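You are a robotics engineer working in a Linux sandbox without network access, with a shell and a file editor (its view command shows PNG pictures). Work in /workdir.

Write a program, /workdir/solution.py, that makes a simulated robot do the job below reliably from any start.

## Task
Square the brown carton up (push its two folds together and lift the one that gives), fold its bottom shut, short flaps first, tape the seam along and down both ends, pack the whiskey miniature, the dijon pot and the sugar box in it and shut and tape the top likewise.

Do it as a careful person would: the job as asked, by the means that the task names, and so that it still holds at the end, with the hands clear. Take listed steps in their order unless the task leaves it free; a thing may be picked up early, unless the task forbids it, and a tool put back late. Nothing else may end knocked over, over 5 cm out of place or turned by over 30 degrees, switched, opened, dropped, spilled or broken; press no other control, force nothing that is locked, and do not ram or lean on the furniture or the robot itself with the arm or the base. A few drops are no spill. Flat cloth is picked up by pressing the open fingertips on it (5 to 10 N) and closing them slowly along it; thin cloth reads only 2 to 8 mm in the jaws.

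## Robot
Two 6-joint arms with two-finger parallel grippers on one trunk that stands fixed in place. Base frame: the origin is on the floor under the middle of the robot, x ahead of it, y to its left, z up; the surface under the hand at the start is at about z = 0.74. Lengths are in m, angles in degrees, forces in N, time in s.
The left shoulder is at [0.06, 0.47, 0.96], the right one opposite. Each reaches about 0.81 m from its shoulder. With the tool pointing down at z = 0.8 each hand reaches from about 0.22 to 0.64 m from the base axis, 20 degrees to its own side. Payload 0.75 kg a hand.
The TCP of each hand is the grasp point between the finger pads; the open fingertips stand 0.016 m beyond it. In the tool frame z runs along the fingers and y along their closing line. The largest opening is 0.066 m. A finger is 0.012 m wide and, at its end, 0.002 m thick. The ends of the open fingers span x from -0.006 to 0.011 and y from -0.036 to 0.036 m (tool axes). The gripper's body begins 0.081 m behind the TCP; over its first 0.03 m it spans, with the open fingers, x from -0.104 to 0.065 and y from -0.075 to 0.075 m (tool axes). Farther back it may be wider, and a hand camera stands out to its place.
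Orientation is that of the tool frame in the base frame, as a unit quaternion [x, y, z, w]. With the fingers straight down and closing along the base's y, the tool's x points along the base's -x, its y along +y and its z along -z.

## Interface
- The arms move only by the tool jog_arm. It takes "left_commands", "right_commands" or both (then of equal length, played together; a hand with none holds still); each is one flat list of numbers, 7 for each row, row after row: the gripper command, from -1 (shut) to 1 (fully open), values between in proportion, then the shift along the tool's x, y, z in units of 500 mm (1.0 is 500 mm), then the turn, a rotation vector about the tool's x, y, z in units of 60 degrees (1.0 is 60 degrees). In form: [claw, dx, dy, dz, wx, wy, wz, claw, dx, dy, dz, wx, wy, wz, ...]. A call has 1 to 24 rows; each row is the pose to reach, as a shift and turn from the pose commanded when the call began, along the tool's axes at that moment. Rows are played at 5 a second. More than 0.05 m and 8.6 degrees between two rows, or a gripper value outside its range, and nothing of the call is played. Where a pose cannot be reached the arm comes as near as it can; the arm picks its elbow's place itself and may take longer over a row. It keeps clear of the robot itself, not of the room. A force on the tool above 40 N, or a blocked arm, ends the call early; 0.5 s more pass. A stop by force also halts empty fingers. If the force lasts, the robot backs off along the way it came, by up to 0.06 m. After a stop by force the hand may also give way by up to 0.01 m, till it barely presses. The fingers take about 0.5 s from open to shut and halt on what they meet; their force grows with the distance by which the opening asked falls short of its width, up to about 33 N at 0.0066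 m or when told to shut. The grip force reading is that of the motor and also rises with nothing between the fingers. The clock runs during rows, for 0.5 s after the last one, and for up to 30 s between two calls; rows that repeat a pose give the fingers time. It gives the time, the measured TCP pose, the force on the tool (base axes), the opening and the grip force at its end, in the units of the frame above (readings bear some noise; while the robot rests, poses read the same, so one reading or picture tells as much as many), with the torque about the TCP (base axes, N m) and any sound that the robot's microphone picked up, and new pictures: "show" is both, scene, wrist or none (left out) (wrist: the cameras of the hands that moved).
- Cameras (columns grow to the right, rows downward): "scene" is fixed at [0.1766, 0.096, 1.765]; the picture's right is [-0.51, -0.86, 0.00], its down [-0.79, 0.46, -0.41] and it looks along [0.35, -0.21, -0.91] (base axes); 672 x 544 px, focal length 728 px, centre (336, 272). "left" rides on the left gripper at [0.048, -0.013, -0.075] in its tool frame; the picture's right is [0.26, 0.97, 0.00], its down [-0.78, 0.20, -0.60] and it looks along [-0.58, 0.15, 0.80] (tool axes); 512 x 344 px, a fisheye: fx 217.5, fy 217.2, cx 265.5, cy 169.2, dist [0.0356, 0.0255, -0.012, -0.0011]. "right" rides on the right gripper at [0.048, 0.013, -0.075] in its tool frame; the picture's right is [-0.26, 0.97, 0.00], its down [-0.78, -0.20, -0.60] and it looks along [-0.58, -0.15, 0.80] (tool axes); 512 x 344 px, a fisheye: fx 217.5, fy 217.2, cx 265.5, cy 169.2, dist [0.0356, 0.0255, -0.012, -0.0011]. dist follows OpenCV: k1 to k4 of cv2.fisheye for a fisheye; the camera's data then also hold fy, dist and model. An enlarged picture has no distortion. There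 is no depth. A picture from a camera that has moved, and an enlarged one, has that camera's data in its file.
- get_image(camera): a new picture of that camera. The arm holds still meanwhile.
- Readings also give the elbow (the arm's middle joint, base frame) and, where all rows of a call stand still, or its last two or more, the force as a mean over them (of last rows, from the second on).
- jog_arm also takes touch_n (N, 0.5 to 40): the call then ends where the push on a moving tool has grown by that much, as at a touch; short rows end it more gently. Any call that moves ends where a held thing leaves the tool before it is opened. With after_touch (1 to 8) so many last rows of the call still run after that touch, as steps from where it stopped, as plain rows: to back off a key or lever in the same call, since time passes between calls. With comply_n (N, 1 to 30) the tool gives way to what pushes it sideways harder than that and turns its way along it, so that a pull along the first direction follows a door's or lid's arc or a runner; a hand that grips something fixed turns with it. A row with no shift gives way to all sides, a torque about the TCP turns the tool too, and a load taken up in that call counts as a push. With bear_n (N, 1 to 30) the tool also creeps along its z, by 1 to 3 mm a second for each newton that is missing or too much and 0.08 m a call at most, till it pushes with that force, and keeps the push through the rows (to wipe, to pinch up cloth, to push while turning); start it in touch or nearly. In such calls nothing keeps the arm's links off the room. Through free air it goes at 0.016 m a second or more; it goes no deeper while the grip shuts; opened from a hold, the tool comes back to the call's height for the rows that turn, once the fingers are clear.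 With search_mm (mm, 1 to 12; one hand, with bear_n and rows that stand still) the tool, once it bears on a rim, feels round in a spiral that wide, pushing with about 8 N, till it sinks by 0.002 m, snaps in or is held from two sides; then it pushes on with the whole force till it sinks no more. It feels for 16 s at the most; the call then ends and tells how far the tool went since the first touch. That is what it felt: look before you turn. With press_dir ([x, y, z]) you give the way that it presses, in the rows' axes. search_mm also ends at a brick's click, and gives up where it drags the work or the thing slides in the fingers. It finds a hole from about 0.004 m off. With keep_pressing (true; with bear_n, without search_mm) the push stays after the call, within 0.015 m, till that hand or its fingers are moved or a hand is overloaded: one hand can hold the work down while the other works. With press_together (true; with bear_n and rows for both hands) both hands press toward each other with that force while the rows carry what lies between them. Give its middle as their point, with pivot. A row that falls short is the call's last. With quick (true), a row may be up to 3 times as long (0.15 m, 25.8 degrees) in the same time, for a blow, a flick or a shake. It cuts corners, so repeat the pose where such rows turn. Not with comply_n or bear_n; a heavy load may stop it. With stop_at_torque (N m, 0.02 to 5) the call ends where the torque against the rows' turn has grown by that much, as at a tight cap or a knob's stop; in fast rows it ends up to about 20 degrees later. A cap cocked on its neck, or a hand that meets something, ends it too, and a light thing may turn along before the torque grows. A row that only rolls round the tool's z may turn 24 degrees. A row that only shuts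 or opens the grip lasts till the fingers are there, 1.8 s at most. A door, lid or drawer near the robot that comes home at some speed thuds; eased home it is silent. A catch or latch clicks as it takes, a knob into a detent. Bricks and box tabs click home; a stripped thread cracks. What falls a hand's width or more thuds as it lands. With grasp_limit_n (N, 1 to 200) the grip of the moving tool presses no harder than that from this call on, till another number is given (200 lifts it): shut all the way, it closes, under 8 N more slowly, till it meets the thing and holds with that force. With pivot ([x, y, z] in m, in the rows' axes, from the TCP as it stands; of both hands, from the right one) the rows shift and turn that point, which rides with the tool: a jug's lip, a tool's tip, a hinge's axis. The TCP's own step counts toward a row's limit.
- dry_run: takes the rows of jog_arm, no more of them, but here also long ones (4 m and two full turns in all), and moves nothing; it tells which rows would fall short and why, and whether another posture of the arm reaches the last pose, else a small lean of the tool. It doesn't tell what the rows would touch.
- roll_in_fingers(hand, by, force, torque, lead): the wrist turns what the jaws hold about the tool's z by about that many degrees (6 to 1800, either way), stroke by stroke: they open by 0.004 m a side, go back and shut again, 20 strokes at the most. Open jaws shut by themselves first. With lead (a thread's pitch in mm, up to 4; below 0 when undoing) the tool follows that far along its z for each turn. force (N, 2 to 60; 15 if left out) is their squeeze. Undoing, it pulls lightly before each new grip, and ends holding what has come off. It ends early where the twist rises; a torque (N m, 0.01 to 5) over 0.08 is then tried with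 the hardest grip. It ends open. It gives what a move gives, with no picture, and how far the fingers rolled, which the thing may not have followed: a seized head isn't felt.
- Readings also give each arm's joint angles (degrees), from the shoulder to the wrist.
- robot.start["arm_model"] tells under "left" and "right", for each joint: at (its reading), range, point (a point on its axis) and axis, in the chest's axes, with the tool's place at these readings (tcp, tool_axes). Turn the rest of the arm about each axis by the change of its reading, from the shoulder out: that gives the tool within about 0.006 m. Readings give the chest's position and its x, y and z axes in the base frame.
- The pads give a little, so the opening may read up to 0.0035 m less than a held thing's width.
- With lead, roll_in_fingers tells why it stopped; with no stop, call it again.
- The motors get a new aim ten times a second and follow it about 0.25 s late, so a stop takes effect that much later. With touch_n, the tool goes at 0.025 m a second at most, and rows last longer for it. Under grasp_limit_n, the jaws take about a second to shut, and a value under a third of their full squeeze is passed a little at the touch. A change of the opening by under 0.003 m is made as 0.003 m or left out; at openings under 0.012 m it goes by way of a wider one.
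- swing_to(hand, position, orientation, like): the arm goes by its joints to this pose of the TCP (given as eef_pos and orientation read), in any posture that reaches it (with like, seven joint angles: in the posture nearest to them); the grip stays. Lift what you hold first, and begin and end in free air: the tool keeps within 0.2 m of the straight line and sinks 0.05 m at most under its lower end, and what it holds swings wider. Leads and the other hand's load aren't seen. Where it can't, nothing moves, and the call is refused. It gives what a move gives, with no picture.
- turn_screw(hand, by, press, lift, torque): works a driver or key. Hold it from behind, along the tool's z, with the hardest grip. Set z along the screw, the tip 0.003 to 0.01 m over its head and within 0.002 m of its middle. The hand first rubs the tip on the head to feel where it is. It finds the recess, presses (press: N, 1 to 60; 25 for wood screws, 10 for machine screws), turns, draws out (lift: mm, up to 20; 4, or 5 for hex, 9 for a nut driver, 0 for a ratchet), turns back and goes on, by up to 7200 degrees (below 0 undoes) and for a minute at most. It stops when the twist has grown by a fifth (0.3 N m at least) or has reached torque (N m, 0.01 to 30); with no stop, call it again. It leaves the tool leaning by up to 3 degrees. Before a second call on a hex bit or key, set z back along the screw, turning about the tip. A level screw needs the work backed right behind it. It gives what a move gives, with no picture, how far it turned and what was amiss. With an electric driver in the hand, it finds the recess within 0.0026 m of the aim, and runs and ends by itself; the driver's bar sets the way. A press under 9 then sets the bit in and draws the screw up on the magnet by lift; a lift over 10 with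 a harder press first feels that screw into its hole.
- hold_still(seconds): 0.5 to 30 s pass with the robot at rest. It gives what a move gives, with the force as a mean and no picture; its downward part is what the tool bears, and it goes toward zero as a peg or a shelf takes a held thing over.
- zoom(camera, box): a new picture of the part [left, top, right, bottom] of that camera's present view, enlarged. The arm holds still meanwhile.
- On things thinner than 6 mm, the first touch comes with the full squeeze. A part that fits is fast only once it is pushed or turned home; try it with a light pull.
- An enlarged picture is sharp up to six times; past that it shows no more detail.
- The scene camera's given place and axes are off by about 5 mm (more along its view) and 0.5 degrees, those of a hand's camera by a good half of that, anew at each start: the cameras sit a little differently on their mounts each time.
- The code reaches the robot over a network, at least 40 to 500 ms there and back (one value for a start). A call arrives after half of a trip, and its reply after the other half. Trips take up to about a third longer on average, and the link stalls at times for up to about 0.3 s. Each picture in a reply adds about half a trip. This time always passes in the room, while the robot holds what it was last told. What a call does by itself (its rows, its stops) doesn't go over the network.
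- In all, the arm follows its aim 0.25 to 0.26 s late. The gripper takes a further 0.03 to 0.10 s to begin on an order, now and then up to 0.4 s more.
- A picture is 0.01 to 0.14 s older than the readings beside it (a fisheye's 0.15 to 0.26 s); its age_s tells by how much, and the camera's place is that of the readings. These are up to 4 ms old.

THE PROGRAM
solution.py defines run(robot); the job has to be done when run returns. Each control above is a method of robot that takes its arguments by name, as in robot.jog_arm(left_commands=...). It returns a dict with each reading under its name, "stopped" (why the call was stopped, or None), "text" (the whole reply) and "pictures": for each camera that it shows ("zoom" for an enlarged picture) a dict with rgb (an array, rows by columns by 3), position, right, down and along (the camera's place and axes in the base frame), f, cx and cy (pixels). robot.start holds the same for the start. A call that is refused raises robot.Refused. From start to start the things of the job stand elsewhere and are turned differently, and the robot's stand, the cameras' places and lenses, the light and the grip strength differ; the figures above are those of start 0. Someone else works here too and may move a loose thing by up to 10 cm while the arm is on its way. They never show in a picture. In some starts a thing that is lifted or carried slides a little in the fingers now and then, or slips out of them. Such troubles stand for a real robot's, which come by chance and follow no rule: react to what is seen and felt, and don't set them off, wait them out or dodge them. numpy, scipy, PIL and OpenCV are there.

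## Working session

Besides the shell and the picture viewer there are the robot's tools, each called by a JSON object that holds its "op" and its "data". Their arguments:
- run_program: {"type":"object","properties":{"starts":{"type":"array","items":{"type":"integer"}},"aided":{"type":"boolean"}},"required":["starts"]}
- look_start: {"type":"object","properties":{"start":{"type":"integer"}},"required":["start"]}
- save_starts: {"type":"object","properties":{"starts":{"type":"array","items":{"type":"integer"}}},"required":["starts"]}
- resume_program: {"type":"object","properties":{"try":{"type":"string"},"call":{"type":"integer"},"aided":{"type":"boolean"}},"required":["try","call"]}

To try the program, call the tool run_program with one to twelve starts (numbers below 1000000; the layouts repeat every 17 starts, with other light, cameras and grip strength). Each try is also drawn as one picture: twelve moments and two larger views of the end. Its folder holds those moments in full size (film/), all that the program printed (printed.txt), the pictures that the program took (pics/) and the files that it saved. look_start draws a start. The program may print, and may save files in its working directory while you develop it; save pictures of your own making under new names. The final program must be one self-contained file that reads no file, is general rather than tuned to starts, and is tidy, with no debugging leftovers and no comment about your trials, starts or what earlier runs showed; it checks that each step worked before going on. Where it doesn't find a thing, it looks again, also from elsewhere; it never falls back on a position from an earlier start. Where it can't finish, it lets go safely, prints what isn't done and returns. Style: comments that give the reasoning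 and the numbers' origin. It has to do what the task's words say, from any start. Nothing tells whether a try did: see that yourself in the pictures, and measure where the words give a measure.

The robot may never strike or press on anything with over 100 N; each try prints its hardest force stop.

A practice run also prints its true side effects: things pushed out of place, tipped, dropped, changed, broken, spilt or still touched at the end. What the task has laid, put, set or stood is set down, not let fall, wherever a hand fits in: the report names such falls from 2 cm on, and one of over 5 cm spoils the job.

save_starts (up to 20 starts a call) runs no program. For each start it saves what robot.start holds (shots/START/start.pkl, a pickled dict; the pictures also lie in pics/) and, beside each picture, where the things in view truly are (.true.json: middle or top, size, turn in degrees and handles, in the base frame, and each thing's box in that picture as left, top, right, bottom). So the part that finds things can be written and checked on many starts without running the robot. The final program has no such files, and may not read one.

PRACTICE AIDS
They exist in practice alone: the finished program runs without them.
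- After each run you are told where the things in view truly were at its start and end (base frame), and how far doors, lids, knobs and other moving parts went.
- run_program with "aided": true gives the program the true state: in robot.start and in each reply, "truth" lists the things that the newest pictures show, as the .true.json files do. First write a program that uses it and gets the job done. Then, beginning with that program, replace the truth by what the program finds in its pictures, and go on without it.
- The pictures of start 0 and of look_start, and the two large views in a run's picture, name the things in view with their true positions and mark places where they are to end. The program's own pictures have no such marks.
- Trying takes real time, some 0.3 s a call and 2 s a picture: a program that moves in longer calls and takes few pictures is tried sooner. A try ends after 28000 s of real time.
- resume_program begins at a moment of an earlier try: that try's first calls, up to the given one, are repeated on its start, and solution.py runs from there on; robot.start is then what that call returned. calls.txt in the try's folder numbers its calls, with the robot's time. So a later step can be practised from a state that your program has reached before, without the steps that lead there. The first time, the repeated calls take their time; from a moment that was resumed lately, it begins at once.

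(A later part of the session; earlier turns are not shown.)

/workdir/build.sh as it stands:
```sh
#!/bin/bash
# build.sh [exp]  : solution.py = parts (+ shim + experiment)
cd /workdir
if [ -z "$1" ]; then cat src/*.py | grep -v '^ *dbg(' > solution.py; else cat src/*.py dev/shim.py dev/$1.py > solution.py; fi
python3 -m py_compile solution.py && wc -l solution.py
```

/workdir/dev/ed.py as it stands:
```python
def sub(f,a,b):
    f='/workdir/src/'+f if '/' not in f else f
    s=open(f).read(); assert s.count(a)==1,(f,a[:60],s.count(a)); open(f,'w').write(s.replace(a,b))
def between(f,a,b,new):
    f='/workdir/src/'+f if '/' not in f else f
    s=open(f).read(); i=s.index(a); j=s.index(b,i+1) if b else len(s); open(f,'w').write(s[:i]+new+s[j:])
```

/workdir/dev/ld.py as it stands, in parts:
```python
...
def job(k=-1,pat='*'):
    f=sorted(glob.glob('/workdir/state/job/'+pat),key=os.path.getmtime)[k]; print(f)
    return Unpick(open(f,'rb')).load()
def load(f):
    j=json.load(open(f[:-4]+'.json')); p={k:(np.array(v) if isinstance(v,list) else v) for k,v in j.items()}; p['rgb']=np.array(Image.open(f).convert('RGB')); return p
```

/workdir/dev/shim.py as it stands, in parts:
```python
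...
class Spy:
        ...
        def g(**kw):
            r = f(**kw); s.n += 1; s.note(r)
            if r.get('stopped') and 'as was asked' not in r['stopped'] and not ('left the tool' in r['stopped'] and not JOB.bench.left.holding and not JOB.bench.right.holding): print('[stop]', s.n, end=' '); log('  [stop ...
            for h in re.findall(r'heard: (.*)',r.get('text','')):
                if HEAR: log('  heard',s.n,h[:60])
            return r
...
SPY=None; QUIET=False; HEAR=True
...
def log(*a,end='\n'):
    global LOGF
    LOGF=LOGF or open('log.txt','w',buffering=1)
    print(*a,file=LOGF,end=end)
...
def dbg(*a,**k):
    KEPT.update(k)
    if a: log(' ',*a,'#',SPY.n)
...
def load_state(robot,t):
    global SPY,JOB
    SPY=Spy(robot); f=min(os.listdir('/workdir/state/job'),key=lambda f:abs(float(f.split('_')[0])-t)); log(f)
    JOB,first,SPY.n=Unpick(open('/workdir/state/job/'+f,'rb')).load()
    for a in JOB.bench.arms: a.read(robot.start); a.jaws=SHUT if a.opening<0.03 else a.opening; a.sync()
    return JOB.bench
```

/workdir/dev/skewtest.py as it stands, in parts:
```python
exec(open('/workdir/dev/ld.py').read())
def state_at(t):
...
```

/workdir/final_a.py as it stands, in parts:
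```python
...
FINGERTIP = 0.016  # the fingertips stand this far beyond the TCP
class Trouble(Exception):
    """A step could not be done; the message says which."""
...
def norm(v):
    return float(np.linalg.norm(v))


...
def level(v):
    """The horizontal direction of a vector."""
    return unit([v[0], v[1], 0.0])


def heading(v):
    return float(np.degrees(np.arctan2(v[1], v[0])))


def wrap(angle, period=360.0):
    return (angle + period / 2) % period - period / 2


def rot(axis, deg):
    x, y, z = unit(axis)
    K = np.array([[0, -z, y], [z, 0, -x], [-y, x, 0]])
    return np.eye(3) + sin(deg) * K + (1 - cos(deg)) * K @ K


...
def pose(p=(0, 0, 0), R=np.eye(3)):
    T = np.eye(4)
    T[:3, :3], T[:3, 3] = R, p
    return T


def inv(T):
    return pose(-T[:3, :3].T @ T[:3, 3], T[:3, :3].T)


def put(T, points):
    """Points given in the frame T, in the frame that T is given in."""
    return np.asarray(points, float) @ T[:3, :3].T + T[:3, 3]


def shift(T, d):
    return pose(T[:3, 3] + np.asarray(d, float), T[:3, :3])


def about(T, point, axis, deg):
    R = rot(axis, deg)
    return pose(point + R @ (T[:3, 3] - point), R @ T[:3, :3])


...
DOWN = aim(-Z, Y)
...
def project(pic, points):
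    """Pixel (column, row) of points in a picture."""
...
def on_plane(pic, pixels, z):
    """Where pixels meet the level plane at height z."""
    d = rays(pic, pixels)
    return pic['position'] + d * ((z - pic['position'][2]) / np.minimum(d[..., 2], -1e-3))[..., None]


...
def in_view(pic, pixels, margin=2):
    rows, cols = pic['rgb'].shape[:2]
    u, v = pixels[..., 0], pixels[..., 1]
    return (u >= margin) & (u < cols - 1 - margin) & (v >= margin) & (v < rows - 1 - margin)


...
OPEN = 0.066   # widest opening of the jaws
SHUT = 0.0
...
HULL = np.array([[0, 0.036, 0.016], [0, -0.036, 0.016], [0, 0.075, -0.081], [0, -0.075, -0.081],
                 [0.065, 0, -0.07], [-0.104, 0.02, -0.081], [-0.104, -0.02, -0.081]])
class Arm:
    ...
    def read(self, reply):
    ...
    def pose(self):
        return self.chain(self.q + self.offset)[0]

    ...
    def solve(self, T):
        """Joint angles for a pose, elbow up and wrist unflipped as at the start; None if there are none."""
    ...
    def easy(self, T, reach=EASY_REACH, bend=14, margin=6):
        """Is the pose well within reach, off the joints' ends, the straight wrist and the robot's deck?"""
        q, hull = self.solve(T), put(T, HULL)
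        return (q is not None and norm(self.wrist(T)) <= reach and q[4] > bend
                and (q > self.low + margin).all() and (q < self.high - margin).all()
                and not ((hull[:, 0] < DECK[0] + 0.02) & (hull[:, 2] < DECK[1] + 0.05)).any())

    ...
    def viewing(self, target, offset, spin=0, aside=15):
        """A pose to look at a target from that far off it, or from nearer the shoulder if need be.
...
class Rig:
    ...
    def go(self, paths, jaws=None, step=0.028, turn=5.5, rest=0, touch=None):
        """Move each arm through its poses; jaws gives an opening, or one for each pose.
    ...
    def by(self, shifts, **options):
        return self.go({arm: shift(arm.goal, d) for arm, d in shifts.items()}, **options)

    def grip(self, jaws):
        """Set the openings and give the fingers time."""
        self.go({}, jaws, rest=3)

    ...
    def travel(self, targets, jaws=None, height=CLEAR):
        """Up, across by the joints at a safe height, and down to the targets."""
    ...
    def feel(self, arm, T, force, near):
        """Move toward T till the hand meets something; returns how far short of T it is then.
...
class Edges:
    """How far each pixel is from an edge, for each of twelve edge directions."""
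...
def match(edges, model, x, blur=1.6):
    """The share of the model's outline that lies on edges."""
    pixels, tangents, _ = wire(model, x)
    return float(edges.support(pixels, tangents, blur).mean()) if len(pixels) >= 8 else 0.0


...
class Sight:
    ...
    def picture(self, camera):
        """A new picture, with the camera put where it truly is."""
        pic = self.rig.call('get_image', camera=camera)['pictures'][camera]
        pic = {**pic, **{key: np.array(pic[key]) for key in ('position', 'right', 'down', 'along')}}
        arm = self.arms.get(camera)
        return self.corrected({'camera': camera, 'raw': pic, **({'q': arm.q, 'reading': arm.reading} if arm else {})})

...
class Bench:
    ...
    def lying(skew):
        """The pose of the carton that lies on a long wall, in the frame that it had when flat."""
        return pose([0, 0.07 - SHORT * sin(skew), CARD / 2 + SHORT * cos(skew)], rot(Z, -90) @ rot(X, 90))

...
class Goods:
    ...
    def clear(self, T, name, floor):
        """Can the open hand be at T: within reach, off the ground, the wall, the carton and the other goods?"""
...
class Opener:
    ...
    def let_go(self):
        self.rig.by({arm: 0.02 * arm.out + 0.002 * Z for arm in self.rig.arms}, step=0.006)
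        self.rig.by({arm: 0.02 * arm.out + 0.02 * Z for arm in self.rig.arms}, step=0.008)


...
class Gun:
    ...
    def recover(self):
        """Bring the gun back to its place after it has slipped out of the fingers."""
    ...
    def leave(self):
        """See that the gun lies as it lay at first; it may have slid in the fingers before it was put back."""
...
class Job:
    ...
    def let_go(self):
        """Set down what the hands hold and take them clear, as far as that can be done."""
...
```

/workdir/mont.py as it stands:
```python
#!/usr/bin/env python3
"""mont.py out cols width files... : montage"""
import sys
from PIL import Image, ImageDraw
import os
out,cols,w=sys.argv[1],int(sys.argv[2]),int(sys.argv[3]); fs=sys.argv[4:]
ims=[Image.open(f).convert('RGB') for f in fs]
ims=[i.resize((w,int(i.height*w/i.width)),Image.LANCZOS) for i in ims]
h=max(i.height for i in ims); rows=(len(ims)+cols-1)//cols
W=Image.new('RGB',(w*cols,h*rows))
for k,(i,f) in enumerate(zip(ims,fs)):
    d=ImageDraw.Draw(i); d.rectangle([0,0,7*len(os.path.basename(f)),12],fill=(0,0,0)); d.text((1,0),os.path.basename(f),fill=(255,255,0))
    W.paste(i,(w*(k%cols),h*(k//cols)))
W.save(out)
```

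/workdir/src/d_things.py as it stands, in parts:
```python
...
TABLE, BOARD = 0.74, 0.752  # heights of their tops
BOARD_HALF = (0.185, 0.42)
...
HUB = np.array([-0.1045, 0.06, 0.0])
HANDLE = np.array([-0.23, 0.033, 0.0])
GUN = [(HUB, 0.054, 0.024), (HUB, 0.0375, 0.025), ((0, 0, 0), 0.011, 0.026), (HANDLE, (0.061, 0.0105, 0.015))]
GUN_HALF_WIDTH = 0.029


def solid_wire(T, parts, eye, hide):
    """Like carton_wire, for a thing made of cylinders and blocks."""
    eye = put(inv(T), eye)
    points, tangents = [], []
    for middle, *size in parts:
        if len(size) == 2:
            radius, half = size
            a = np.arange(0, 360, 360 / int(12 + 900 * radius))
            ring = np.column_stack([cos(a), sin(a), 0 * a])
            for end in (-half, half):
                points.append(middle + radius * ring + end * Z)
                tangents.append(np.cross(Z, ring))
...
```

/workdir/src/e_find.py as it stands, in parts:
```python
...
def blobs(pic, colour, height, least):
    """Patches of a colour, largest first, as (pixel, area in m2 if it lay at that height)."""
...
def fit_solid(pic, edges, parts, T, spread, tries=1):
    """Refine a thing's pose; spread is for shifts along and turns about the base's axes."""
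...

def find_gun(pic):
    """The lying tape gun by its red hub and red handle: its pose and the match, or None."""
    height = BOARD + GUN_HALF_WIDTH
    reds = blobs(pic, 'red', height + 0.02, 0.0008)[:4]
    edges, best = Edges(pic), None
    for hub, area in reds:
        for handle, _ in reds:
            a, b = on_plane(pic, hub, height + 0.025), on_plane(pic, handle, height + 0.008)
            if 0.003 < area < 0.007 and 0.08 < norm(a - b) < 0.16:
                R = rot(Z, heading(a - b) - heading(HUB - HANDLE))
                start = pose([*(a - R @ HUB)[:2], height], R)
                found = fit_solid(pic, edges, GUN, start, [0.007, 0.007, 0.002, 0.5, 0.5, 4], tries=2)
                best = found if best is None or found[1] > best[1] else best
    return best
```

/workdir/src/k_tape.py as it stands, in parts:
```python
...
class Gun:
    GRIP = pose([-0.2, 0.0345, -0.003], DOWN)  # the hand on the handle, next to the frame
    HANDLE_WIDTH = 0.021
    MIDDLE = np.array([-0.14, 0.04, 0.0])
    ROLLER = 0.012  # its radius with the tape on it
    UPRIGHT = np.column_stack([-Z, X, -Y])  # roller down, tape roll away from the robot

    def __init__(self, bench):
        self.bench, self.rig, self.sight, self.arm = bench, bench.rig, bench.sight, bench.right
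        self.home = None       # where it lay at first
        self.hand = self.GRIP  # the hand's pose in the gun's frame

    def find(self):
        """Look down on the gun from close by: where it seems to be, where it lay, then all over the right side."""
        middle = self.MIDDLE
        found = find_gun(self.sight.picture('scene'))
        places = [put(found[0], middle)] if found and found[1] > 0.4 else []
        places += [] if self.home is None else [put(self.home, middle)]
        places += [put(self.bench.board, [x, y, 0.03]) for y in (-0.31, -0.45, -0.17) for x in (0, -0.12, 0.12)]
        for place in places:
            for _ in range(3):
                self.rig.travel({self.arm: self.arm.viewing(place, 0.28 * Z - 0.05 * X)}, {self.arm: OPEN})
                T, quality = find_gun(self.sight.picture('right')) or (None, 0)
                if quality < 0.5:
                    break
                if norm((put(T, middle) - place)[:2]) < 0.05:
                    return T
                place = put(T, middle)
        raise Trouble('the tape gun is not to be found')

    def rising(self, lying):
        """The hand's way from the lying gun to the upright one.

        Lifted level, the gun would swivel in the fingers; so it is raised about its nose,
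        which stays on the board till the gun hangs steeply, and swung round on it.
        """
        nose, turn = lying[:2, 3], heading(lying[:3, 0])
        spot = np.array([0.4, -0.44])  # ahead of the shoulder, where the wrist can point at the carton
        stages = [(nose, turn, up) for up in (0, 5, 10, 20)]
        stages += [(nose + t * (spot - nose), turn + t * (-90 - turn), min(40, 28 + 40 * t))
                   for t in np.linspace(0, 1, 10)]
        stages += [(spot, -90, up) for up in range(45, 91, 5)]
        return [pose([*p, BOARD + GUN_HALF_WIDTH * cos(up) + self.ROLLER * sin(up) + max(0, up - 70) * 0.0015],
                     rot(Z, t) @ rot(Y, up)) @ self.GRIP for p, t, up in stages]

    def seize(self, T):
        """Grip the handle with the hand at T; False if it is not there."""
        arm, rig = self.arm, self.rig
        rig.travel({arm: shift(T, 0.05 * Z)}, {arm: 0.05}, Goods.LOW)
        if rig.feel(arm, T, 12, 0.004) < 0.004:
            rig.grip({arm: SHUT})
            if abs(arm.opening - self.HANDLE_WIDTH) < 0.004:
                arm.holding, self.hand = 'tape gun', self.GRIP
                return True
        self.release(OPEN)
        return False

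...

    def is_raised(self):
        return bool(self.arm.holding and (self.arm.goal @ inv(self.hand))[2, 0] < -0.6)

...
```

View /workdir/v/a.png

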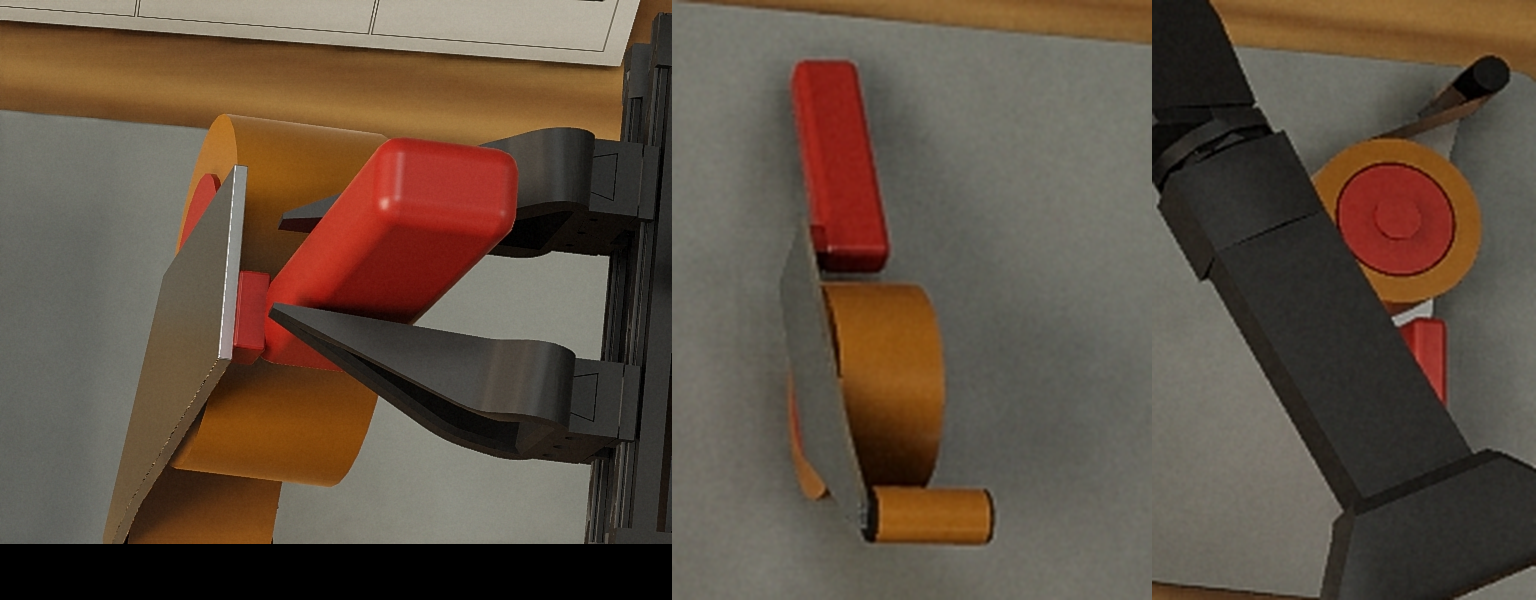

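View /workdir/v/b.png

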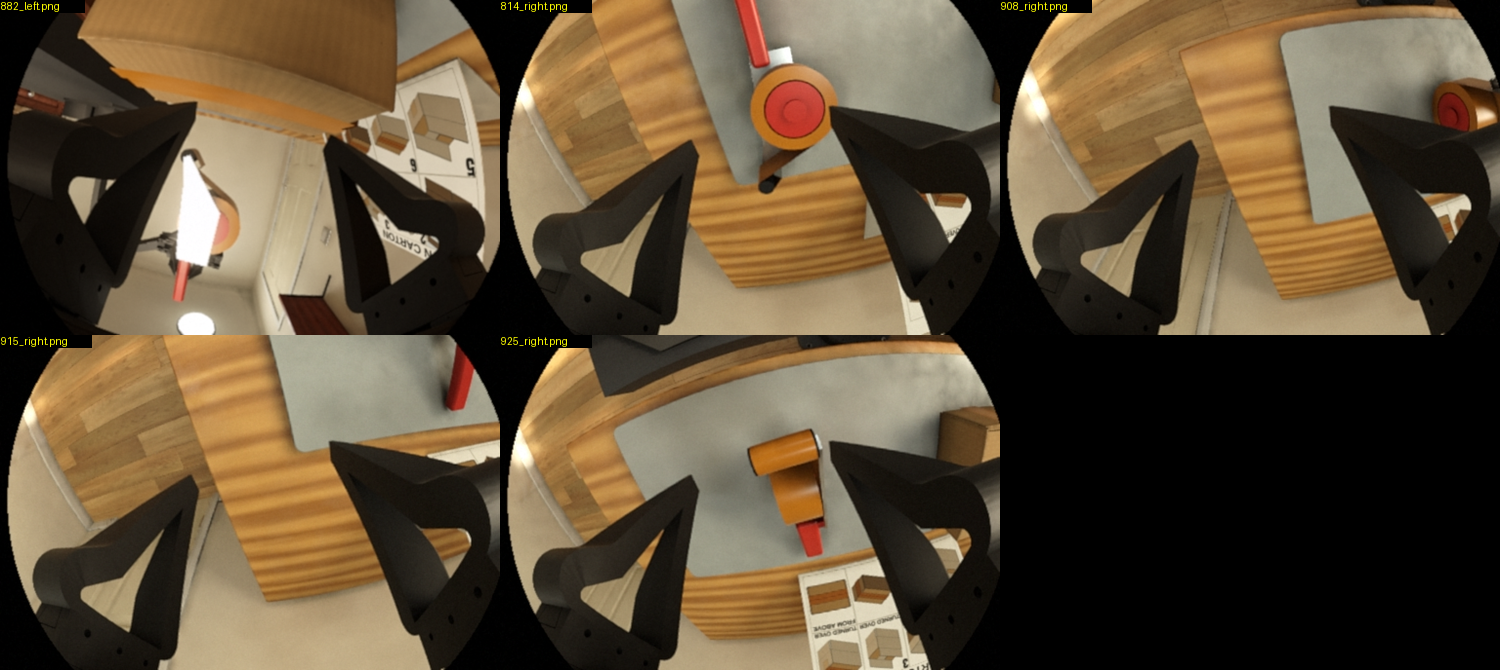

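```bash
cd /workdir && cat dev/ed.py && python3 - <<'E'
import sys; sys.path.insert(0,'dev')
from ed import *
import re
p='src/d_things.py'; s=open(p).read()
s=s.replace("""GUN_HALF_WIDTH = 0.029
""","""GUN_HALF_WIDTH = 0.029
# How it can come to rest after a fall: on its side plate as at first, on the hub, on the roll's rim, on its back.
# The slopes are those of the lines from the handle's end to the roll and to the roller.
GUN_RESTS = [np.eye(3), rot(X, 180), rot(Y, -22) @ rot(X, -90), rot(Y, -6.5) @ rot(X, 90)]
""")
s+='''

def gun_on_board(T):
    """The gun's pose raised or lowered till it just touches the board."""
    return shift(T, (BOARD - solid_wire(T, GUN, T[:3, 3], False)[0][:, 2].min()) * Z)
'''
open(p,'w').write(s)
p='src/e_find.py'; s=open(p).read()
i=s.index('def find_gun(pic)')
s=s[:i]+'''def find_gun(pic):
    """The tape gun's pose and the match, or None.

    As it usually lies, its red hub and red handle give it away. Else each red patch
    is tried as the handle, with the gun at every heading and resting in every way.
    """
    height = BOARD + GUN_HALF_WIDTH
    reds = blobs(pic, 'red', height + 0.02, 0.0008)[:4]
    edges, found = Edges(pic), []
    for hub, area in reds:
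        for handle, _ in reds:
            a, b = on_plane(pic, hub, height + 0.025), on_plane(pic, handle, height + 0.008)
            if 0.003 < area < 0.007 and 0.08 < norm(a - b) < 0.16:
                R = rot(Z, heading(a - b) - heading(HUB - HANDLE))
                start = pose([*(a - R @ HUB)[:2], height], R)
                found.append(fit_solid(pic, edges, GUN, start, [0.007, 0.007, 0.002, 0.5, 0.5, 4], tries=2))
    if reds and all(quality < 0.6 for _, quality in found):
        def model(T, hide):
            return (pic, *solid_wire(T, GUN, pic['position'], hide))

        for rest in (gun_on_board(pose(R=R)) for R in GUN_RESTS):
            handle = put(rest, HANDLE)
            places = [on_plane(pic, pixel, handle[2]) for pixel, _ in reds]
            starts = [about(shift(rest, p - handle), p, Z, turn) for p in places for turn in range(0, 360, 6)]
            start = max(starts, key=lambda T: match(edges, model, T, 4))
            found.append(fit_solid(pic, edges, GUN, start, [0.012, 0.012, 0.002, 2, 2, 4], tries=2))
    return max(found, key=lambda f: f[1], default=None)
'''
open(p,'w').write(s)

p='src/k_tape.py'; s=open(p).read()
a=s.index('    def seize(self, T):'); b=s.index('    def is_raised')
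s=s[:a]+'''    def seize(self, T, width=HANDLE_WIDTH):
        """Grip the handle with the hand at T; False if it is not there."""
        arm, rig = self.arm, self.rig
        rig.travel({arm: shift(T, 0.05 * Z)}, {arm: width + 0.029}, Goods.LOW)
        if rig.feel(arm, T, 12, 0.004) < 0.004:
            rig.grip({arm: SHUT})
            if abs(arm.opening - width) < 0.004:
                arm.holding, self.hand = 'tape gun', self.GRIP
                return True
        self.release(OPEN)
        return False

    def release(self, jaws=0.05):
        self.arm.holding = None
        self.rig.grip({self.arm: jaws})
        self.rig.by({self.arm: -0.08 * self.arm.goal[:3, 2]})

    def drag(self, lying, by, y, roll=0):
        """Drag a fallen gun to the board's middle line at y, turning it by that angle; then roll it sideways."""
        turn, handle = heading(lying[:3, 0]), put(lying, [-0.21, HANDLE[1], 0])
        # The hand takes it whichever way round leaves its wrist the room to turn.
        hand = pose([*handle[:2], max(handle[2] - 0.003, BOARD + FINGERTIP + 0.008)],
                    rot(Z, turn + 180 * (abs(wrap(turn + by / 2 - 15)) > 90)) @ DOWN)
        start = put(lying, self.MIDDLE)
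        slide = np.array([self.bench.board[0, 3], y, start[2]]) - start
        way = [shift(about(lying, start, Z, t * by), t * slide) for t in np.linspace(0, 1, 12)]
        end, along = way[-1], level(way[-1][:3, 0])
        way += [about(end, put(end, HUB), along, t * roll) for t in np.linspace(0, 1, 12)]
        if self.seize(hand, self.HANDLE_WIDTH if abs(lying[2, 2]) > 0.7 else self.HANDLE_DEPTH):
            self.rig.go({self.arm: [self.trailing(T, inv(lying) @ hand) for T in way]}, step=0.015)
            self.release(OPEN)

    @staticmethod
    def trailing(T, hand):
        """The hand's pose with the gun's front on the board, and its handle raised till the hand is clear."""
        for up in range(3, 40):
            raised = gun_on_board(about(T, T[:3, 3], np.cross(Z, T[:3, 0]), up)) @ hand
            if put(raised, HULL[2:])[:, 2].min() > BOARD + 0.02:
                break
        return raised

    def take(self):
        for _ in range(9):
            T = self.find()
            turn, way = heading(T[:3, 0]), self.rising(T)
            if not -100 < turn < 30:
                # It has fallen the wrong way round; the wrist can turn it back by 110 degrees at a time.
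                self.drag(T, np.clip(wrap(-turn if 0 < turn < 145 else -70 - turn), -110, 110), -0.34)
            elif T[2, 2] < 0.7:
                # From the hub it goes onto the roll's rim first. From an edge it tips over by itself past 35 degrees.
                self.drag(T, -turn, -0.42, 88 if T[2, 2] < -0.7 else -52 * np.sign(T[2, 1]))
            elif self.seize(way[0]):
                self.home = T if self.home is None else self.home
                self.rig.go({self.arm: way}, step=0.015)
                return self.rig.by({self.arm: 0.08 * Z})
        raise Trouble('the hand does not get hold of the tape gun')

'''+s[b:]
s=s.replace("    HANDLE_WIDTH = 0.021\n","    HANDLE_WIDTH, HANDLE_DEPTH = 0.021, 0.03\n")
open(p,'w').write(s)
E
cat dev/ld.py
```

```text
def sub(f,a,b):
    f='/workdir/src/'+f if '/' not in f else f
    s=open(f).read(); assert s.count(a)==1,(f,a[:60],s.count(a)); open(f,'w').write(s.replace(a,b))
def between(f,a,b,new):
    f='/workdir/src/'+f if '/' not in f else f
    s=open(f).read(); i=s.index(a); j=s.index(b,i+1) if b else len(s); open(f,'w').write(s[:i]+new+s[j:])
import sys,glob,os,json
exec(open('/workdir/solution.py').read())
from PIL import Image
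def job(k=-1,pat='*'):
    f=sorted(glob.glob('/workdir/state/job/'+pat),key=os.path.getmtime)[k]; print(f)
    return Unpick(open(f,'rb')).load()
def load(f):
    j=json.load(open(f[:-4]+'.json')); p={k:(np.array(v) if isinstance(v,list) else v) for k,v in j.items()}; p['rgb']=np.array(Image.open(f).convert('RGB')); return p
```

```bash
cd /workdir && ./build.sh go && cat > /tmp/t1.py <<'E'
exec(open('/workdir/dev/ld.py').read())
import time
J,_,_=job(-1); b=J.bench; g=J.gun; arm=b.right
class R:
    def go(s,paths,**k):
        P=paths[arm]; q=[arm.solve(T) for T in P]; bad=[i for i,x in enumerate(q) if x is None]
        ok=[x for x in q if x is not None]
        print('bad',bad,'jump',np.abs(np.diff(ok,axis=0)).max().round(),'min q4',min(x[4] for x in ok).round(),'end',P[-1][:3,3].round(3),ok[-1].round(), 'easy',sum(arm.easy(T) for T in P))
g.rig=R(); g.seize=lambda *a:True; g.release=lambda *a:None
print(arm.low,arm.high)
for bx in (0.347,0.42,0.497):
  b.board[0,3]=bx
  for k,roll in ((1,88),(2,52),(3,-52)):
    for turn in (0,-70):
        T=gun_on_board(pose([0,0,0],rot(Z,turn)@GUN_RESTS[k])); T=shift(T,(np.array([bx,-0.34,0])-put(T,g.MIDDLE))*[1,1,0])
        print(bx,k,turn,end=' '); g.drag(T,-turn,-0.42,roll)
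for f in ('878_scene','925_right','887_right','883_right','896_right','891_right','814_right','754_scene'):
    t=time.time(); r=find_gun(load(f'/workdir/runs/141_start211/pics/{f}.png'))
    print(f,None if r is None else (round(r[1],2),put(r[0],Gun.MIDDLE),round(heading(r[0][:3,0])),r[0][2,:3]),round(time.time()-t,1))
E
python3 /tmp/t1.py
```

```text
2477 solution.py
/workdir/state/job/760.6_0.3629_-0.2203.pkl
[-175. -104.    2. -175. -105. -175.] [175.  70. 178. 175. 126. 175.]
0.347 1 0 bad [] jump 19.0 min q4 31.0 end [ 0.275 -0.437  0.845] [-38.  40. 133.  52.  92. -79.] easy 24
0.347 1 -70 bad [] jump 19.0 min q4 31.0 end [ 0.275 -0.437  0.845] [-38.  40. 133.  52.  92. -79.] easy 24
0.347 2 0 bad [] jump 11.0 min q4 32.0 end [ 0.276 -0.405  0.799] [-23.  23. 144.  57.  59. -73.] easy 24
0.347 2 -70 bad [] jump 11.0 min q4 32.0 end [ 0.276 -0.405  0.799] [-23.  23. 144.  57.  59. -73.] easy 24
0.347 3 0 bad [] jump 10.0 min q4 31.0 end [ 0.279 -0.447  0.798] [ 39.  26. 134. -41.  67.  70.] easy 24
0.347 3 -70 bad [] jump 10.0 min q4 31.0 end [ 0.279 -0.447  0.798] [ 39.  26. 134. -41.  67.  70.] easy 24
0.42 1 0 bad [] jump 15.0 min q4 38.0 end [ 0.348 -0.437  0.845] [-30.  43. 121.  60.  96. -70.] easy 24
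0.42 1 -70 bad [] jump 15.0 min q4 38.0 end [ 0.348 -0.437  0.845] [-30.  43. 121.  60.  96. -70.] easy 24
0.42 2 0 bad [] jump 9.0 min q4 38.0 end [ 0.349 -0.405  0.799] [-18.  28. 129.  57.  63. -62.] easy 24
0.42 2 -70 bad [] jump 9.0 min q4 38.0 end [ 0.349 -0.405  0.799] [-18.  28. 129.  57.  63. -62.] easy 24
0.42 3 0 bad [] jump 8.0 min q4 38.0 end [ 0.352 -0.447  0.798] [ 31.  31. 120. -44.  71.  62.] easy 24
0.42 3 -70 bad [] jump 8.0 min q4 38.0 end [ 0.352 -0.447  0.798] [ 31.  31. 120. -44.  71.  62.] easy 24
0.497 1 0 bad [] jump 12.0 min q4 45.0 end [ 0.425 -0.437  0.845] [-25.  48. 104.  67.  99. -59.] easy 24
0.497 1 -70 bad [] jump 12.0 min q4 45.0 end [ 0.425 -0.437  0.845] [-25.  48. 104.  67.  99. -59.] easy 24
0.497 2 0 bad [] jump 7.0 min q4 46.0 end [ 0.426 -0.405  0.799] [-14.  35. 112.  56.  67. -52.] easy 24
0.497 2 -70 bad [] jump 8.0 min q4 46.0 end [ 0.426 -0.405  0.799] [-14.  35. 112.  56.  67. -52.] easy 24
0.497 3 0 bad [] jump 6.0 min q4 46.0 end [ 0.429 -0.447  0.798] [ 26.  38. 104. -46.  75.  52.] easy 24
0.497 3 -70 bad [] jump 8.0 min q4 46.0 end [ 0.429 -0.447  0.798] [ 26.  38. 104. -46.  75.  52.] easy 24
878_scene (0.66, array([ 0.398, -0.41 ,  0.811]), -175, array([ 0.371, -0.929,  0.004])) 2.4
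925_right (0.78, array([ 0.398, -0.414,  0.813]), -176, array([ 0.367, -0.93 , -0.011])) 2.0
887_right (0.63, array([ 0.251, -0.422,  0.768]), 175, array([ 0.055, -0.047,  0.997])) 1.8
883_right (0.48, array([ 0.295, -0.453,  0.806]), -162, array([ 0.414, -0.909, -0.051])) 1.9
896_right (0.93, array([ 0.398, -0.375,  0.783]), 174, array([ 0.139,  0.99 , -0.038])) 1.6
891_right None 0.3
814_right (0.86, array([ 0.411, -0.58 ,  0.783]), -2, array([-0.001,  0.008,  1.   ])) 0.7
754_scene (0.55, array([ 0.415, -0.58 ,  0.78 ]), -1, array([ 0.001, -0.002,  1.   ])) 3.5
```

```bash
cd /workdir && cat > dev/exp.py <<'E'
def run(robot):
    global HEAR
    b=load_state(robot,1458); g=JOB.gun; rig=b.rig; a=b.right; HEAR=False
    def kind(T): return 'A' if T[2,2]>0.7 else 'B' if T[2,2]<-0.7 else 'C' if T[2,1]<0 else 'D'
    old=Gun.find
    def find(s):
        n=SPY.n; T=old(s); t=SPY.fresh.get('red tape gun') or {}
        log('  find',kind(T),put(T,[-0.1425,0.0515,0]),round(heading(T[:3,0])),'true',t.get('centre'),t.get('yaw'),t.get('tilt'),'calls',SPY.n-n,'#',SPY.n); return T
    Gun.find=find
    def drop(h,rx,ry):
        log('DROP',h,rx,ry)
        g.take(); T=g.rising(g.home)[-1]; T=shift(T,h*Z); T=about(about(T,T[:3,3],X,rx),T[:3,3],Y,ry); rig.go({a:T}); a.holding=None; rig.grip({a:OPEN}); rig.by({a:-0.07*a.goal[:3,2]}); SPY.hold_still(seconds=1)
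    try:
        b.rest()
        for case in ((0,0,0),(0.0,-8,0),(0.05,8,0),(0,0,-14),(0.1,0,0),(0.02,14,0)):
            drop(*case)
            try: g.recover(); g.leave()
            except Trouble as e: log('TROUBLE',e); JOB.let_go()
    except Exception: log(traceback.format_exc())
E
./build.sh exp; ls state/job | grep -E '^145[78]'
```

```text
2494 solution.py
1458.0_0.3585_-0.1180.pkl
1458.3_0.2768_-0.7227.pkl
1458.9_0.3562_-0.1696.pkl
```

{"op": "resume_program", "data": {"try": "135_start118", "call": 843, "aided": true}}

```text
start 118: the program ran to its end; ended at 1868 s after 256 calls; force stops 1, the hardest at 44 N; side effects: parcel gun is still touched; picture: runs/144_start118/film.png
truly, at the start (base frame, m): brown carton middle [0.322, -0.195, 0.754], turned -90.0 degrees; whiskey miniature middle [0.315, 0.219, 0.759], turned 180.0 degrees; brown carton inside top [0.277, -0.195, 0.825], turned -90.0 degrees; dijon pot middle [0.239, -0.009, 0.785], turned 82.0 degrees; sugar box middle [0.479, -0.018, 0.791], turned -65.0 degrees; brown carton left wall middle [0.322, -0.165, 0.76], turned to 2.0 degrees (shut 90.0, open 0.0); brown carton left top flap middle [0.405, -0.165, 0.76], turned to 0.0 degrees (shut 90.0, open 0.0); brown carton left bottom flap middle [0.24, -0.165, 0.76], turned to 0.0 degrees (shut 90.0, open 0.0); brown carton front top flap middle [0.408, -0.195, 0.754], turned to 0.0 degrees (shut 90.0, open 0.0); brown carton back wall middle [0.322, -0.335, 0.763], turned to 178.0 degrees (shut 90.0, open 0.0); grey packing board middle [0.347, -0.265, 0.746], turned -90.0 degrees; brown carton back bottom flap middle [0.236, -0.335, 0.763], turned to 0.0 degrees (shut 90.0, open 0.0); brown carton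 front bottom flap middle [0.236, -0.195, 0.754], turned to 0.0 degrees (shut 90.0, open 0.0); brown carton back top flap middle [0.408, -0.335, 0.763], turned to 0.0 degrees (shut 90.0, open 0.0); carton leaflet middle [0.676, -0.221, 0.873], turned -97.0 degrees
truly, at the end (base frame, m): brown carton middle [0.375, -0.127, 0.805], turned -178.0 degrees; whiskey miniature middle [0.37, -0.087, 0.796], turned -132.0 degrees; brown carton inside top [0.372, -0.055, 0.76], turned -178.0 degrees; dijon pot middle [0.304, -0.058, 0.792], turned 68.0 degrees; sugar box middle [0.365, -0.023, 0.794], turned -88.0 degrees; red tape gun middle [0.327, -0.46, 0.831], turned -158.0 degrees; grey packing board middle [0.347, -0.265, 0.746], turned -90.0 degrees; carton leaflet middle [0.675, -0.175, 0.873], turned -103.0 degrees; brown carton front top flap middle [0.373, -0.091, 0.855], turned to 90.0 degrees (shut 90.0, open 0.0); brown carton front bottom flap middle [0.373, -0.091, 0.754], turned to 89.9 degrees (shut 90.0, open 0.0); brown carton left top flap middle [0.435, -0.054, 0.851], turned to 90.4 degrees (shut 90.0, open 0.0); brown carton left wall middle [0.471, -0.051, 0.804], turned to 87.3 degrees (shut 90.0, open 0.0); brown carton left bottom flap middle [0.435, -0.054, 0.758], turned to 89.7 degrees (shut 90.0, open 0.0); brown carton right top flap middle [0.303, -0.056, 0.851], turned to 89.7 degrees (shut 90.0, open 0.0); brown carton right wall middle [0.267, -0.059, 0.804], turned to 87.3 degrees (shut 90.0, open 0.0); brown carton back top flap middle [0.364, -0.019, 0.855], turned to 89.8 degrees (shut 90.0, open 0.0)
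truly, parts that move: brown carton left wall turns from 90 (shut) to 0 (open) degrees: 2 at the start, 2 to 135 on the way, 87.3 at the end; brown carton left top flap turns from 90 (shut) to 0 (open) degrees: 0 at the start, 0 to 163.5 on the way, 90.4 at the end; brown carton left bottom flap turns from 90 (shut) to 0 (open) degrees: 0 at the start, 0 to 162.8 on the way, 89.7 at the end; brown carton front top flap turns from 90 (shut) to 0 (open) degrees: 0 at the start, -109.2 to 90.4 on the way, 90 at the end; brown carton back wall turns from 90 (shut) to 0 (open) degrees: 178 at the start, 45 to 178 on the way, 92.7 at the end; brown carton back bottom flap turns from 90 (shut) to 0 (open) degrees: 0 at the start, 0 to 90.4 on the way, 89.9 at the end; brown carton front bottom flap turns from 90 (shut) to 0 (open) degrees: 0 at the start, -0.7 to 90.4 on the way, 89.9 at the end; brown carton back top flap turns from 90 (shut) to 0 (open) degrees: 0 at the start, -108.4 to 90.4 on the way, 89.8 at the end
[stop] 1099
```

```bash
cd /workdir && cat $(ls -d runs/* | tail -1)/log.txt | cut -c1-170
```

```text
1458.0_0.3585_-0.1180.pkl
DROP 0 0 0
  find A [ 0.371 -0.575  0.781] 0 true [0.364, -0.576, 0.781] 0.0 0 calls 5 # 853
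  find C [ 0.429 -0.454  0.795] -179 true [0.421, -0.453, 0.798] -180.0 90 calls 7 # 883
  find C [ 0.354 -0.339  0.801] -70 true [0.345, -0.337, 0.801] -71.0 90 calls 7 # 902
  find A [ 0.352 -0.443  0.78 ] -15 true [0.344, -0.444, 0.781] -15.0 0 calls 8 # 922
  find A [ 0.354 -0.577  0.781] 0 true [0.347, -0.579, 0.781] 0.0 0 calls 6 # 946
  gun off 1 0 # 946
DROP 0.0 -8 0
  find A [ 0.355 -0.577  0.781] 0 true [0.347, -0.579, 0.781] 0.0 0 calls 6 # 952
TROUBLE the tape gun is not to be found
DROP 0.05 8 0
  find D [ 0.375 -0.45   0.798] -163 true [0.344, -0.451, 0.839] -159.0 90 calls 10 # 1095
  [stop] 1099 stopped in row 2 (right hand): the force on the tool passed its limit at 44 N (the readings are from after the stop); th
Traceback (most recent call last):
  File "solution.py", line 2491, in run
    drop(*case)
    ~~~~^^^^^^^
  File "solution.py", line 2487, in drop
    g.take(); T=g.rising(g.home)[-1]; T=shift(T,h*Z); T=about(about(T,T[:3,3],X,rx),T[:3,3],Y,ry); rig.go({a:T}); a.holding=None; rig.grip({a:OPEN}); rig.by({a:-0.07*a.go
    ~~~~~~^^
  File "solution.py", line 2066, in take
    self.drag(T, np.clip(wrap(-turn if 0 < turn < 145 else -70 - turn), -110, 110), -0.34)
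    ~~~~~~~~~^^^^^^^^^^^^^^^^^^^^^^^^^^^^^^^^^^^^^^^^^^^^^^^^^^^^^^^^^^^^^^^^^^^^^^^^^^^^^
  File "solution.py", line 2047, in drag
    if self.seize(hand, self.HANDLE_WIDTH if abs(lying[2, 2]) > 0.7 else self.HANDLE_DEPTH):
       ~~~~~~~~~~^^^^^^^^^^^^^^^^^^^^^^^^^^^^^^^^^^^^^^^^^^^^^^^^^^^^^^^^^^^^^^^^^^^^^^^^^^
  File "solution.py", line 2022, in seize
    rig.travel({arm: shift(T, 0.05 * Z)}, {arm: width + 0.029}, Goods.LOW)
    ~~~~~~~~~~^^^^^^^^^^^^^^^^^^^^^^^^^^^^^^^^^^^^^^^^^^^^^^^^^^^^^^^^^^^^
  File "solution.py", line 452, in travel
    self.reach(targets)
    ~~~~~~~~~~^^^^^^^^^
  File "solution.py", line 438, in reach
    self.go(off)
    ~~~~~~~^^^^^
  File "solution.py", line 410, in go
    raise Trouble(why or short.group(0))
<run_path>.Trouble: stopped in row 2 (right hand): the force on the tool passed its limit at 44 N (the readings are from after the stop); the commanded pose is now the me
```

```bash
cd /workdir && ls runs/144_start118/pics | grep png | sort -n | tail -42 | tr '\n' ' '; python3 - <<'E'
import glob,subprocess
fs=sorted(glob.glob('/workdir/runs/144_start118/pics/*.png'),key=lambda f:int(f.split('/')[-1].split('_')[0]))
sc=[f for f in fs if 'scene' in f]
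i=fs.index(sc[-2])
subprocess.run(['python3','mont.py','v/a.png','3','500',sc[-2],*fs[i+1:i+4],sc[-1],fs[-1]])
E
```

```text
911_scene.png 915_right.png 939_scene.png 945_right.png 958_scene.png 964_right.png 977_scene.png 984_right.png 1003_scene.png 1008_right.png 1009_scene.png 1014_right.png 1038_scene.png 1043_right.png 1049_right.png 1055_right.png 1060_right.png 1065_right.png 1070_right.png 1074_right.png 1078_right.png 1082_right.png 1086_right.png 1090_right.png 1095_right.png 1101_right.png 1108_right.png 1113_right.png 1117_right.png 1122_right.png 1129_right.png 1136_right.png 1141_right.png 1149_scene.png 1154_right.png 1158_right.png 
```

View /workdir/v/a.png

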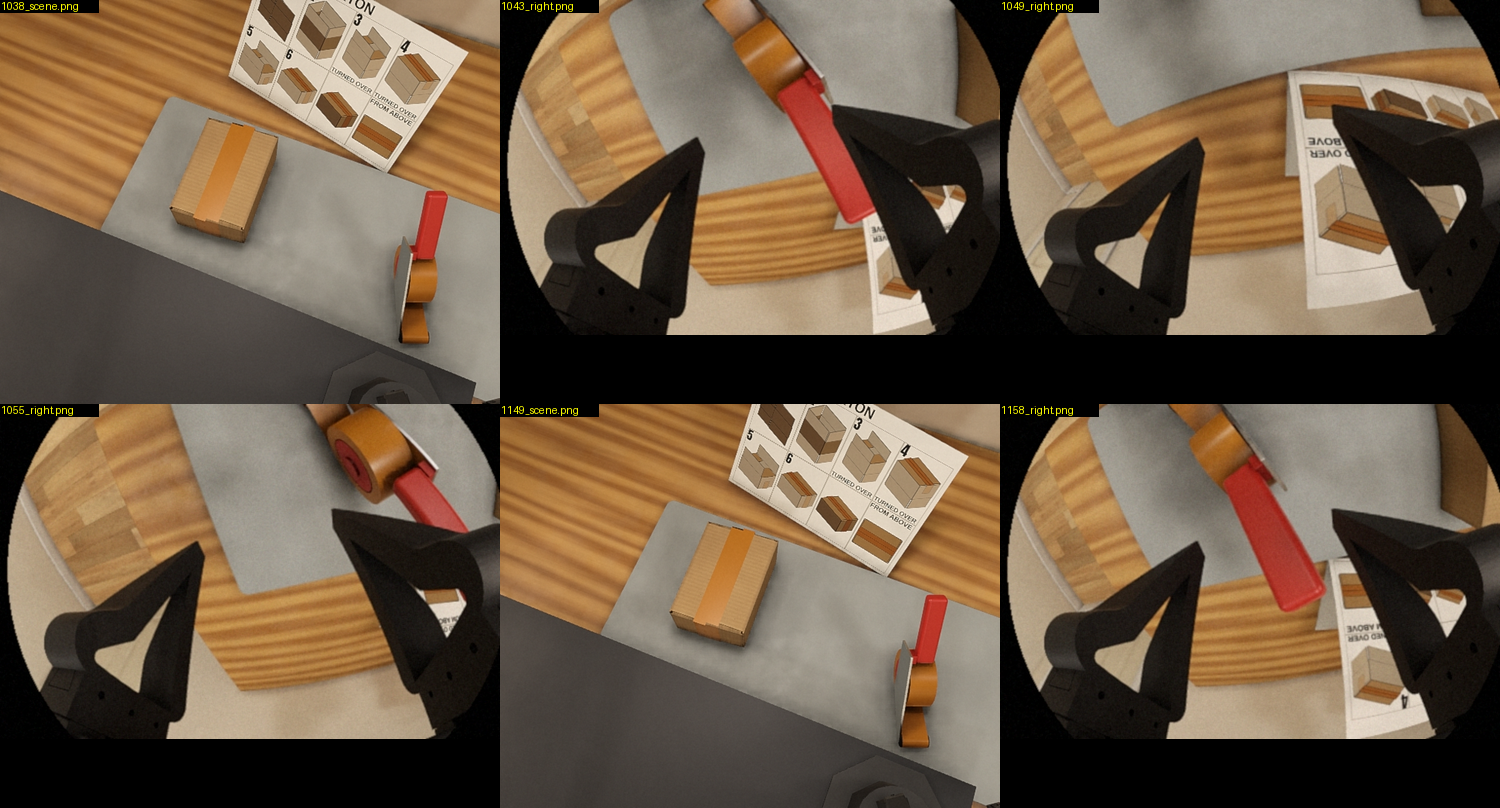

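```bash
cd /workdir && python3 - <<'E'
import sys; sys.path.insert(0,'dev')
from ed import *
between('d_things.py','# How it can come to rest','\n\n\ndef solid_wire','''# How it can come to rest after a fall: on its side plate as at first, on the hub, or on edge in three ways.
# Their slopes are those of the lines that join the handle's end, the roll and the roller.
GUN_RESTS = [np.eye(3), rot(X, 180),
             rot(Y, -22) @ rot(X, -90), rot(Y, 51) @ rot(X, -90), rot(Y, -6.5) @ rot(X, 90)]''')
between('e_find.py',"    if reds and all(quality",None,'''    if all(quality < 0.6 for _, quality in found):
        def model(T, hide):
            return (pic, *solid_wire(T, GUN, pic['position'], hide))

        for rest in (gun_on_board(pose(R=R)) for R in GUN_RESTS):
            handle = put(rest, HANDLE)
            places = [on_plane(pic, pixel, handle[2]) for pixel, _ in reds]
            starts = [about(shift(rest, p - handle), p, Z, turn) for p in places for turn in range(0, 360, 6)]
            # The handle alone would fit any way round, so the roll has to be in the picture too.
            starts = [T for T in starts if in_view(pic, project(pic, put(T, HUB)), 15)]
            if starts:
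                start = max(starts, key=lambda T: match(edges, model, T, 4))
                found.append(fit_solid(pic, edges, GUN, start, [0.012, 0.012, 0.002, 2, 2, 4], tries=2))
    return max(found, key=lambda f: f[1], default=None)
''')
between('k_tape.py','    def find(self):','    def rising','''    def find(self):
        """Look down on the gun from close by: where it seems to be, where it lay, then all over the right side."""
        middle, board = self.MIDDLE, self.bench.board
        found = find_gun(self.sight.picture('scene'))
        places = [put(found[0], middle)] if found and found[1] > 0.4 else []
        places += [] if self.home is None else [put(self.home, middle)]
        places += [put(board, [x, y, 0.03]) for y in (-0.31, -0.45, -0.17) for x in (0, -0.12, 0.12)]
        for place in places:
            for _ in range(3):
                if place[0] > board[0, 3] + BOARD_HALF[0]:
                    break  # that is where the leaflet stands
                # Standing on its nose, the gun is 0.22 m high.
                self.rig.travel({self.arm: self.arm.viewing(place, 0.3 * Z - 0.05 * X)}, {self.arm: OPEN}, BOARD + 0.23)
                T, quality = find_gun(self.sight.picture('right')) or (None, 0)
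                dbg('fg', round(quality, 2))
                if quality < 0.5:
                    break
                if norm((put(T, middle) - place)[:2]) < 0.05:
                    return T
                place = put(T, middle)
        raise Trouble('the tape gun is not to be found')

''')
sub('k_tape.py',"shift(T, 0.05 * Z)}, {arm: width + 0.029}","shift(T, 0.08 * Z)}, {arm: width + 0.029}")
sub('k_tape.py',"put(lying, [-0.21, HANDLE[1], 0])","put(lying, HANDLE - 0.01 * X)")
sub('k_tape.py',"-52 * np.sign","-65 * np.sign")
E
grep -n "LOW" src/*.py | head; ./build.sh go; cat > /tmp/t1.py <<'E'
exec(open('/workdir/dev/ld.py').read())
import time
def kind(T): return 'A' if T[2,2]>0.7 else 'B' if T[2,2]<-0.7 else 'D' if T[2,1]>0 else 'C' if T[2,0]>0 else 'E'
fs=sorted(glob.glob('/workdir/runs/144_start118/pics/*.png'),key=lambda f:int(f.split('/')[-1].split('_')[0]))
fs+=[f'/workdir/runs/141_start211/pics/{f}.png' for f in ('878_scene','925_right','887_right','883_right','896_right','891_right','814_right','754_scene')]
for f in fs:
    r=find_gun(load(f))
    print(os.path.basename(f)[:-4],None if r is None else f"{kind(r[0])} {r[1]:.2f} {put(r[0],Gun.MIDDLE).round(2)} {round(heading(r[0][:3,0]))}",end=' | ')
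E
python3 /tmp/t1.py; python3 mont.py v/a.png 2 500 runs/144_start118/pics/{911,1149}_scene.png
```

```text
src/h_goods.py:10:    LOW = 0.87  # a hand above this height passes over the goods
src/h_goods.py:34:    def find(self, name, height=LOW):
src/h_goods.py:159:    def stand(self, name, place, height=LOW):
src/i_erect.py:29:        rig.travel({arm: shift(T, 0.02 * Z)}, {arm: SHUT}, Goods.LOW)
src/i_erect.py:116:                   Goods.LOW + 0.15 * sin(self.angle))
src/k_tape.py:59:        rig.travel({arm: shift(T, 0.08 * Z)}, {arm: width + 0.029}, Goods.LOW)
2485 solution.py
911_scene A 0.90 [ 0.36 -0.58  0.78] 0 | 915_right A 0.83 [ 0.36 -0.57  0.78] 3 | 939_scene C 0.64 [ 0.42 -0.45  0.81] -179 | 945_right C 0.83 [ 0.41 -0.45  0.8 ] -175 | 958_scene C 0.54 [ 0.34 -0.33  0.81] -71 | 964_right D 0.82 [ 0.33 -0.33  0.78] -64 | 977_scene A 0.84 [ 0.34 -0.45  0.78] -15 | 984_right A 0.84 [ 0.33 -0.45  0.78] -11 | 1003_scene A 0.78 [ 0.34 -0.59  0.78] -1 | 1008_right A 0.82 [ 0.34 -0.57  0.78] 3 | 1009_scene A 0.90 [ 0.34 -0.59  0.78] -1 | 1014_right A 0.84 [ 0.34 -0.57  0.78] 3 | 1038_scene E 0.67 [ 0.33 -0.45  0.84] -158 | 1043_right E 0.72 [ 0.33 -0.45  0.85] -157 | 1049_right None | 1055_right E 0.70 [ 0.32 -0.44  0.84] -159 | 1060_right E 0.86 [ 0.32 -0.44  0.85] -157 | 1065_right None | 1070_right E 0.49 [ 0.5  -0.34  0.84] 48 | 1074_right E 0.83 [ 0.32 -0.44  0.84] -157 | 1078_right None | 1082_right None | 1086_right B 0.28 [ 0.44 -0.17  0.78] 54 | 1090_right A 0.44 [ 0.32 -0.34  0.78] -126 | 1095_right E 0.44 [ 0.35 -0.48  0.84] -140 | 1101_right None | 1108_right None | 1113_right E 0.79 [ 0.33 -0.45  0.85] -155 | 1117_right None | 1122_right E 0.79 [ 0.32 -0.45  0.84] -154 | 1129_right E 0.30 [ 0.41 -0.41  0.84] 37 | 1136_right E 0.60 [ 0.4  -0.47  0.84] -61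 | 1141_right E 0.31 [ 0.44 -0.41  0.85] 23 | 1149_scene E 0.68 [ 0.33 -0.45  0.84] -158 | 1154_right E 0.73 [ 0.32 -0.45  0.85] -157 | 1158_right E 0.77 [ 0.33 -0.45  0.85] -155 | 878_scene C 0.66 [ 0.4  -0.41  0.81] -175 | 925_right C 0.78 [ 0.4  -0.41  0.81] -176 | 887_right D 0.48 [ 0.39 -0.41  0.79] -169 | 883_right D 0.59 [ 0.39 -0.41  0.79] -173 | 896_right B 0.33 [ 0.57 -0.41  0.77] -8 | 891_right None | 814_right A 0.86 [ 0.41 -0.58  0.78] -2 | 754_scene A 0.55 [ 0.42 -0.58  0.78] -1 | 
```

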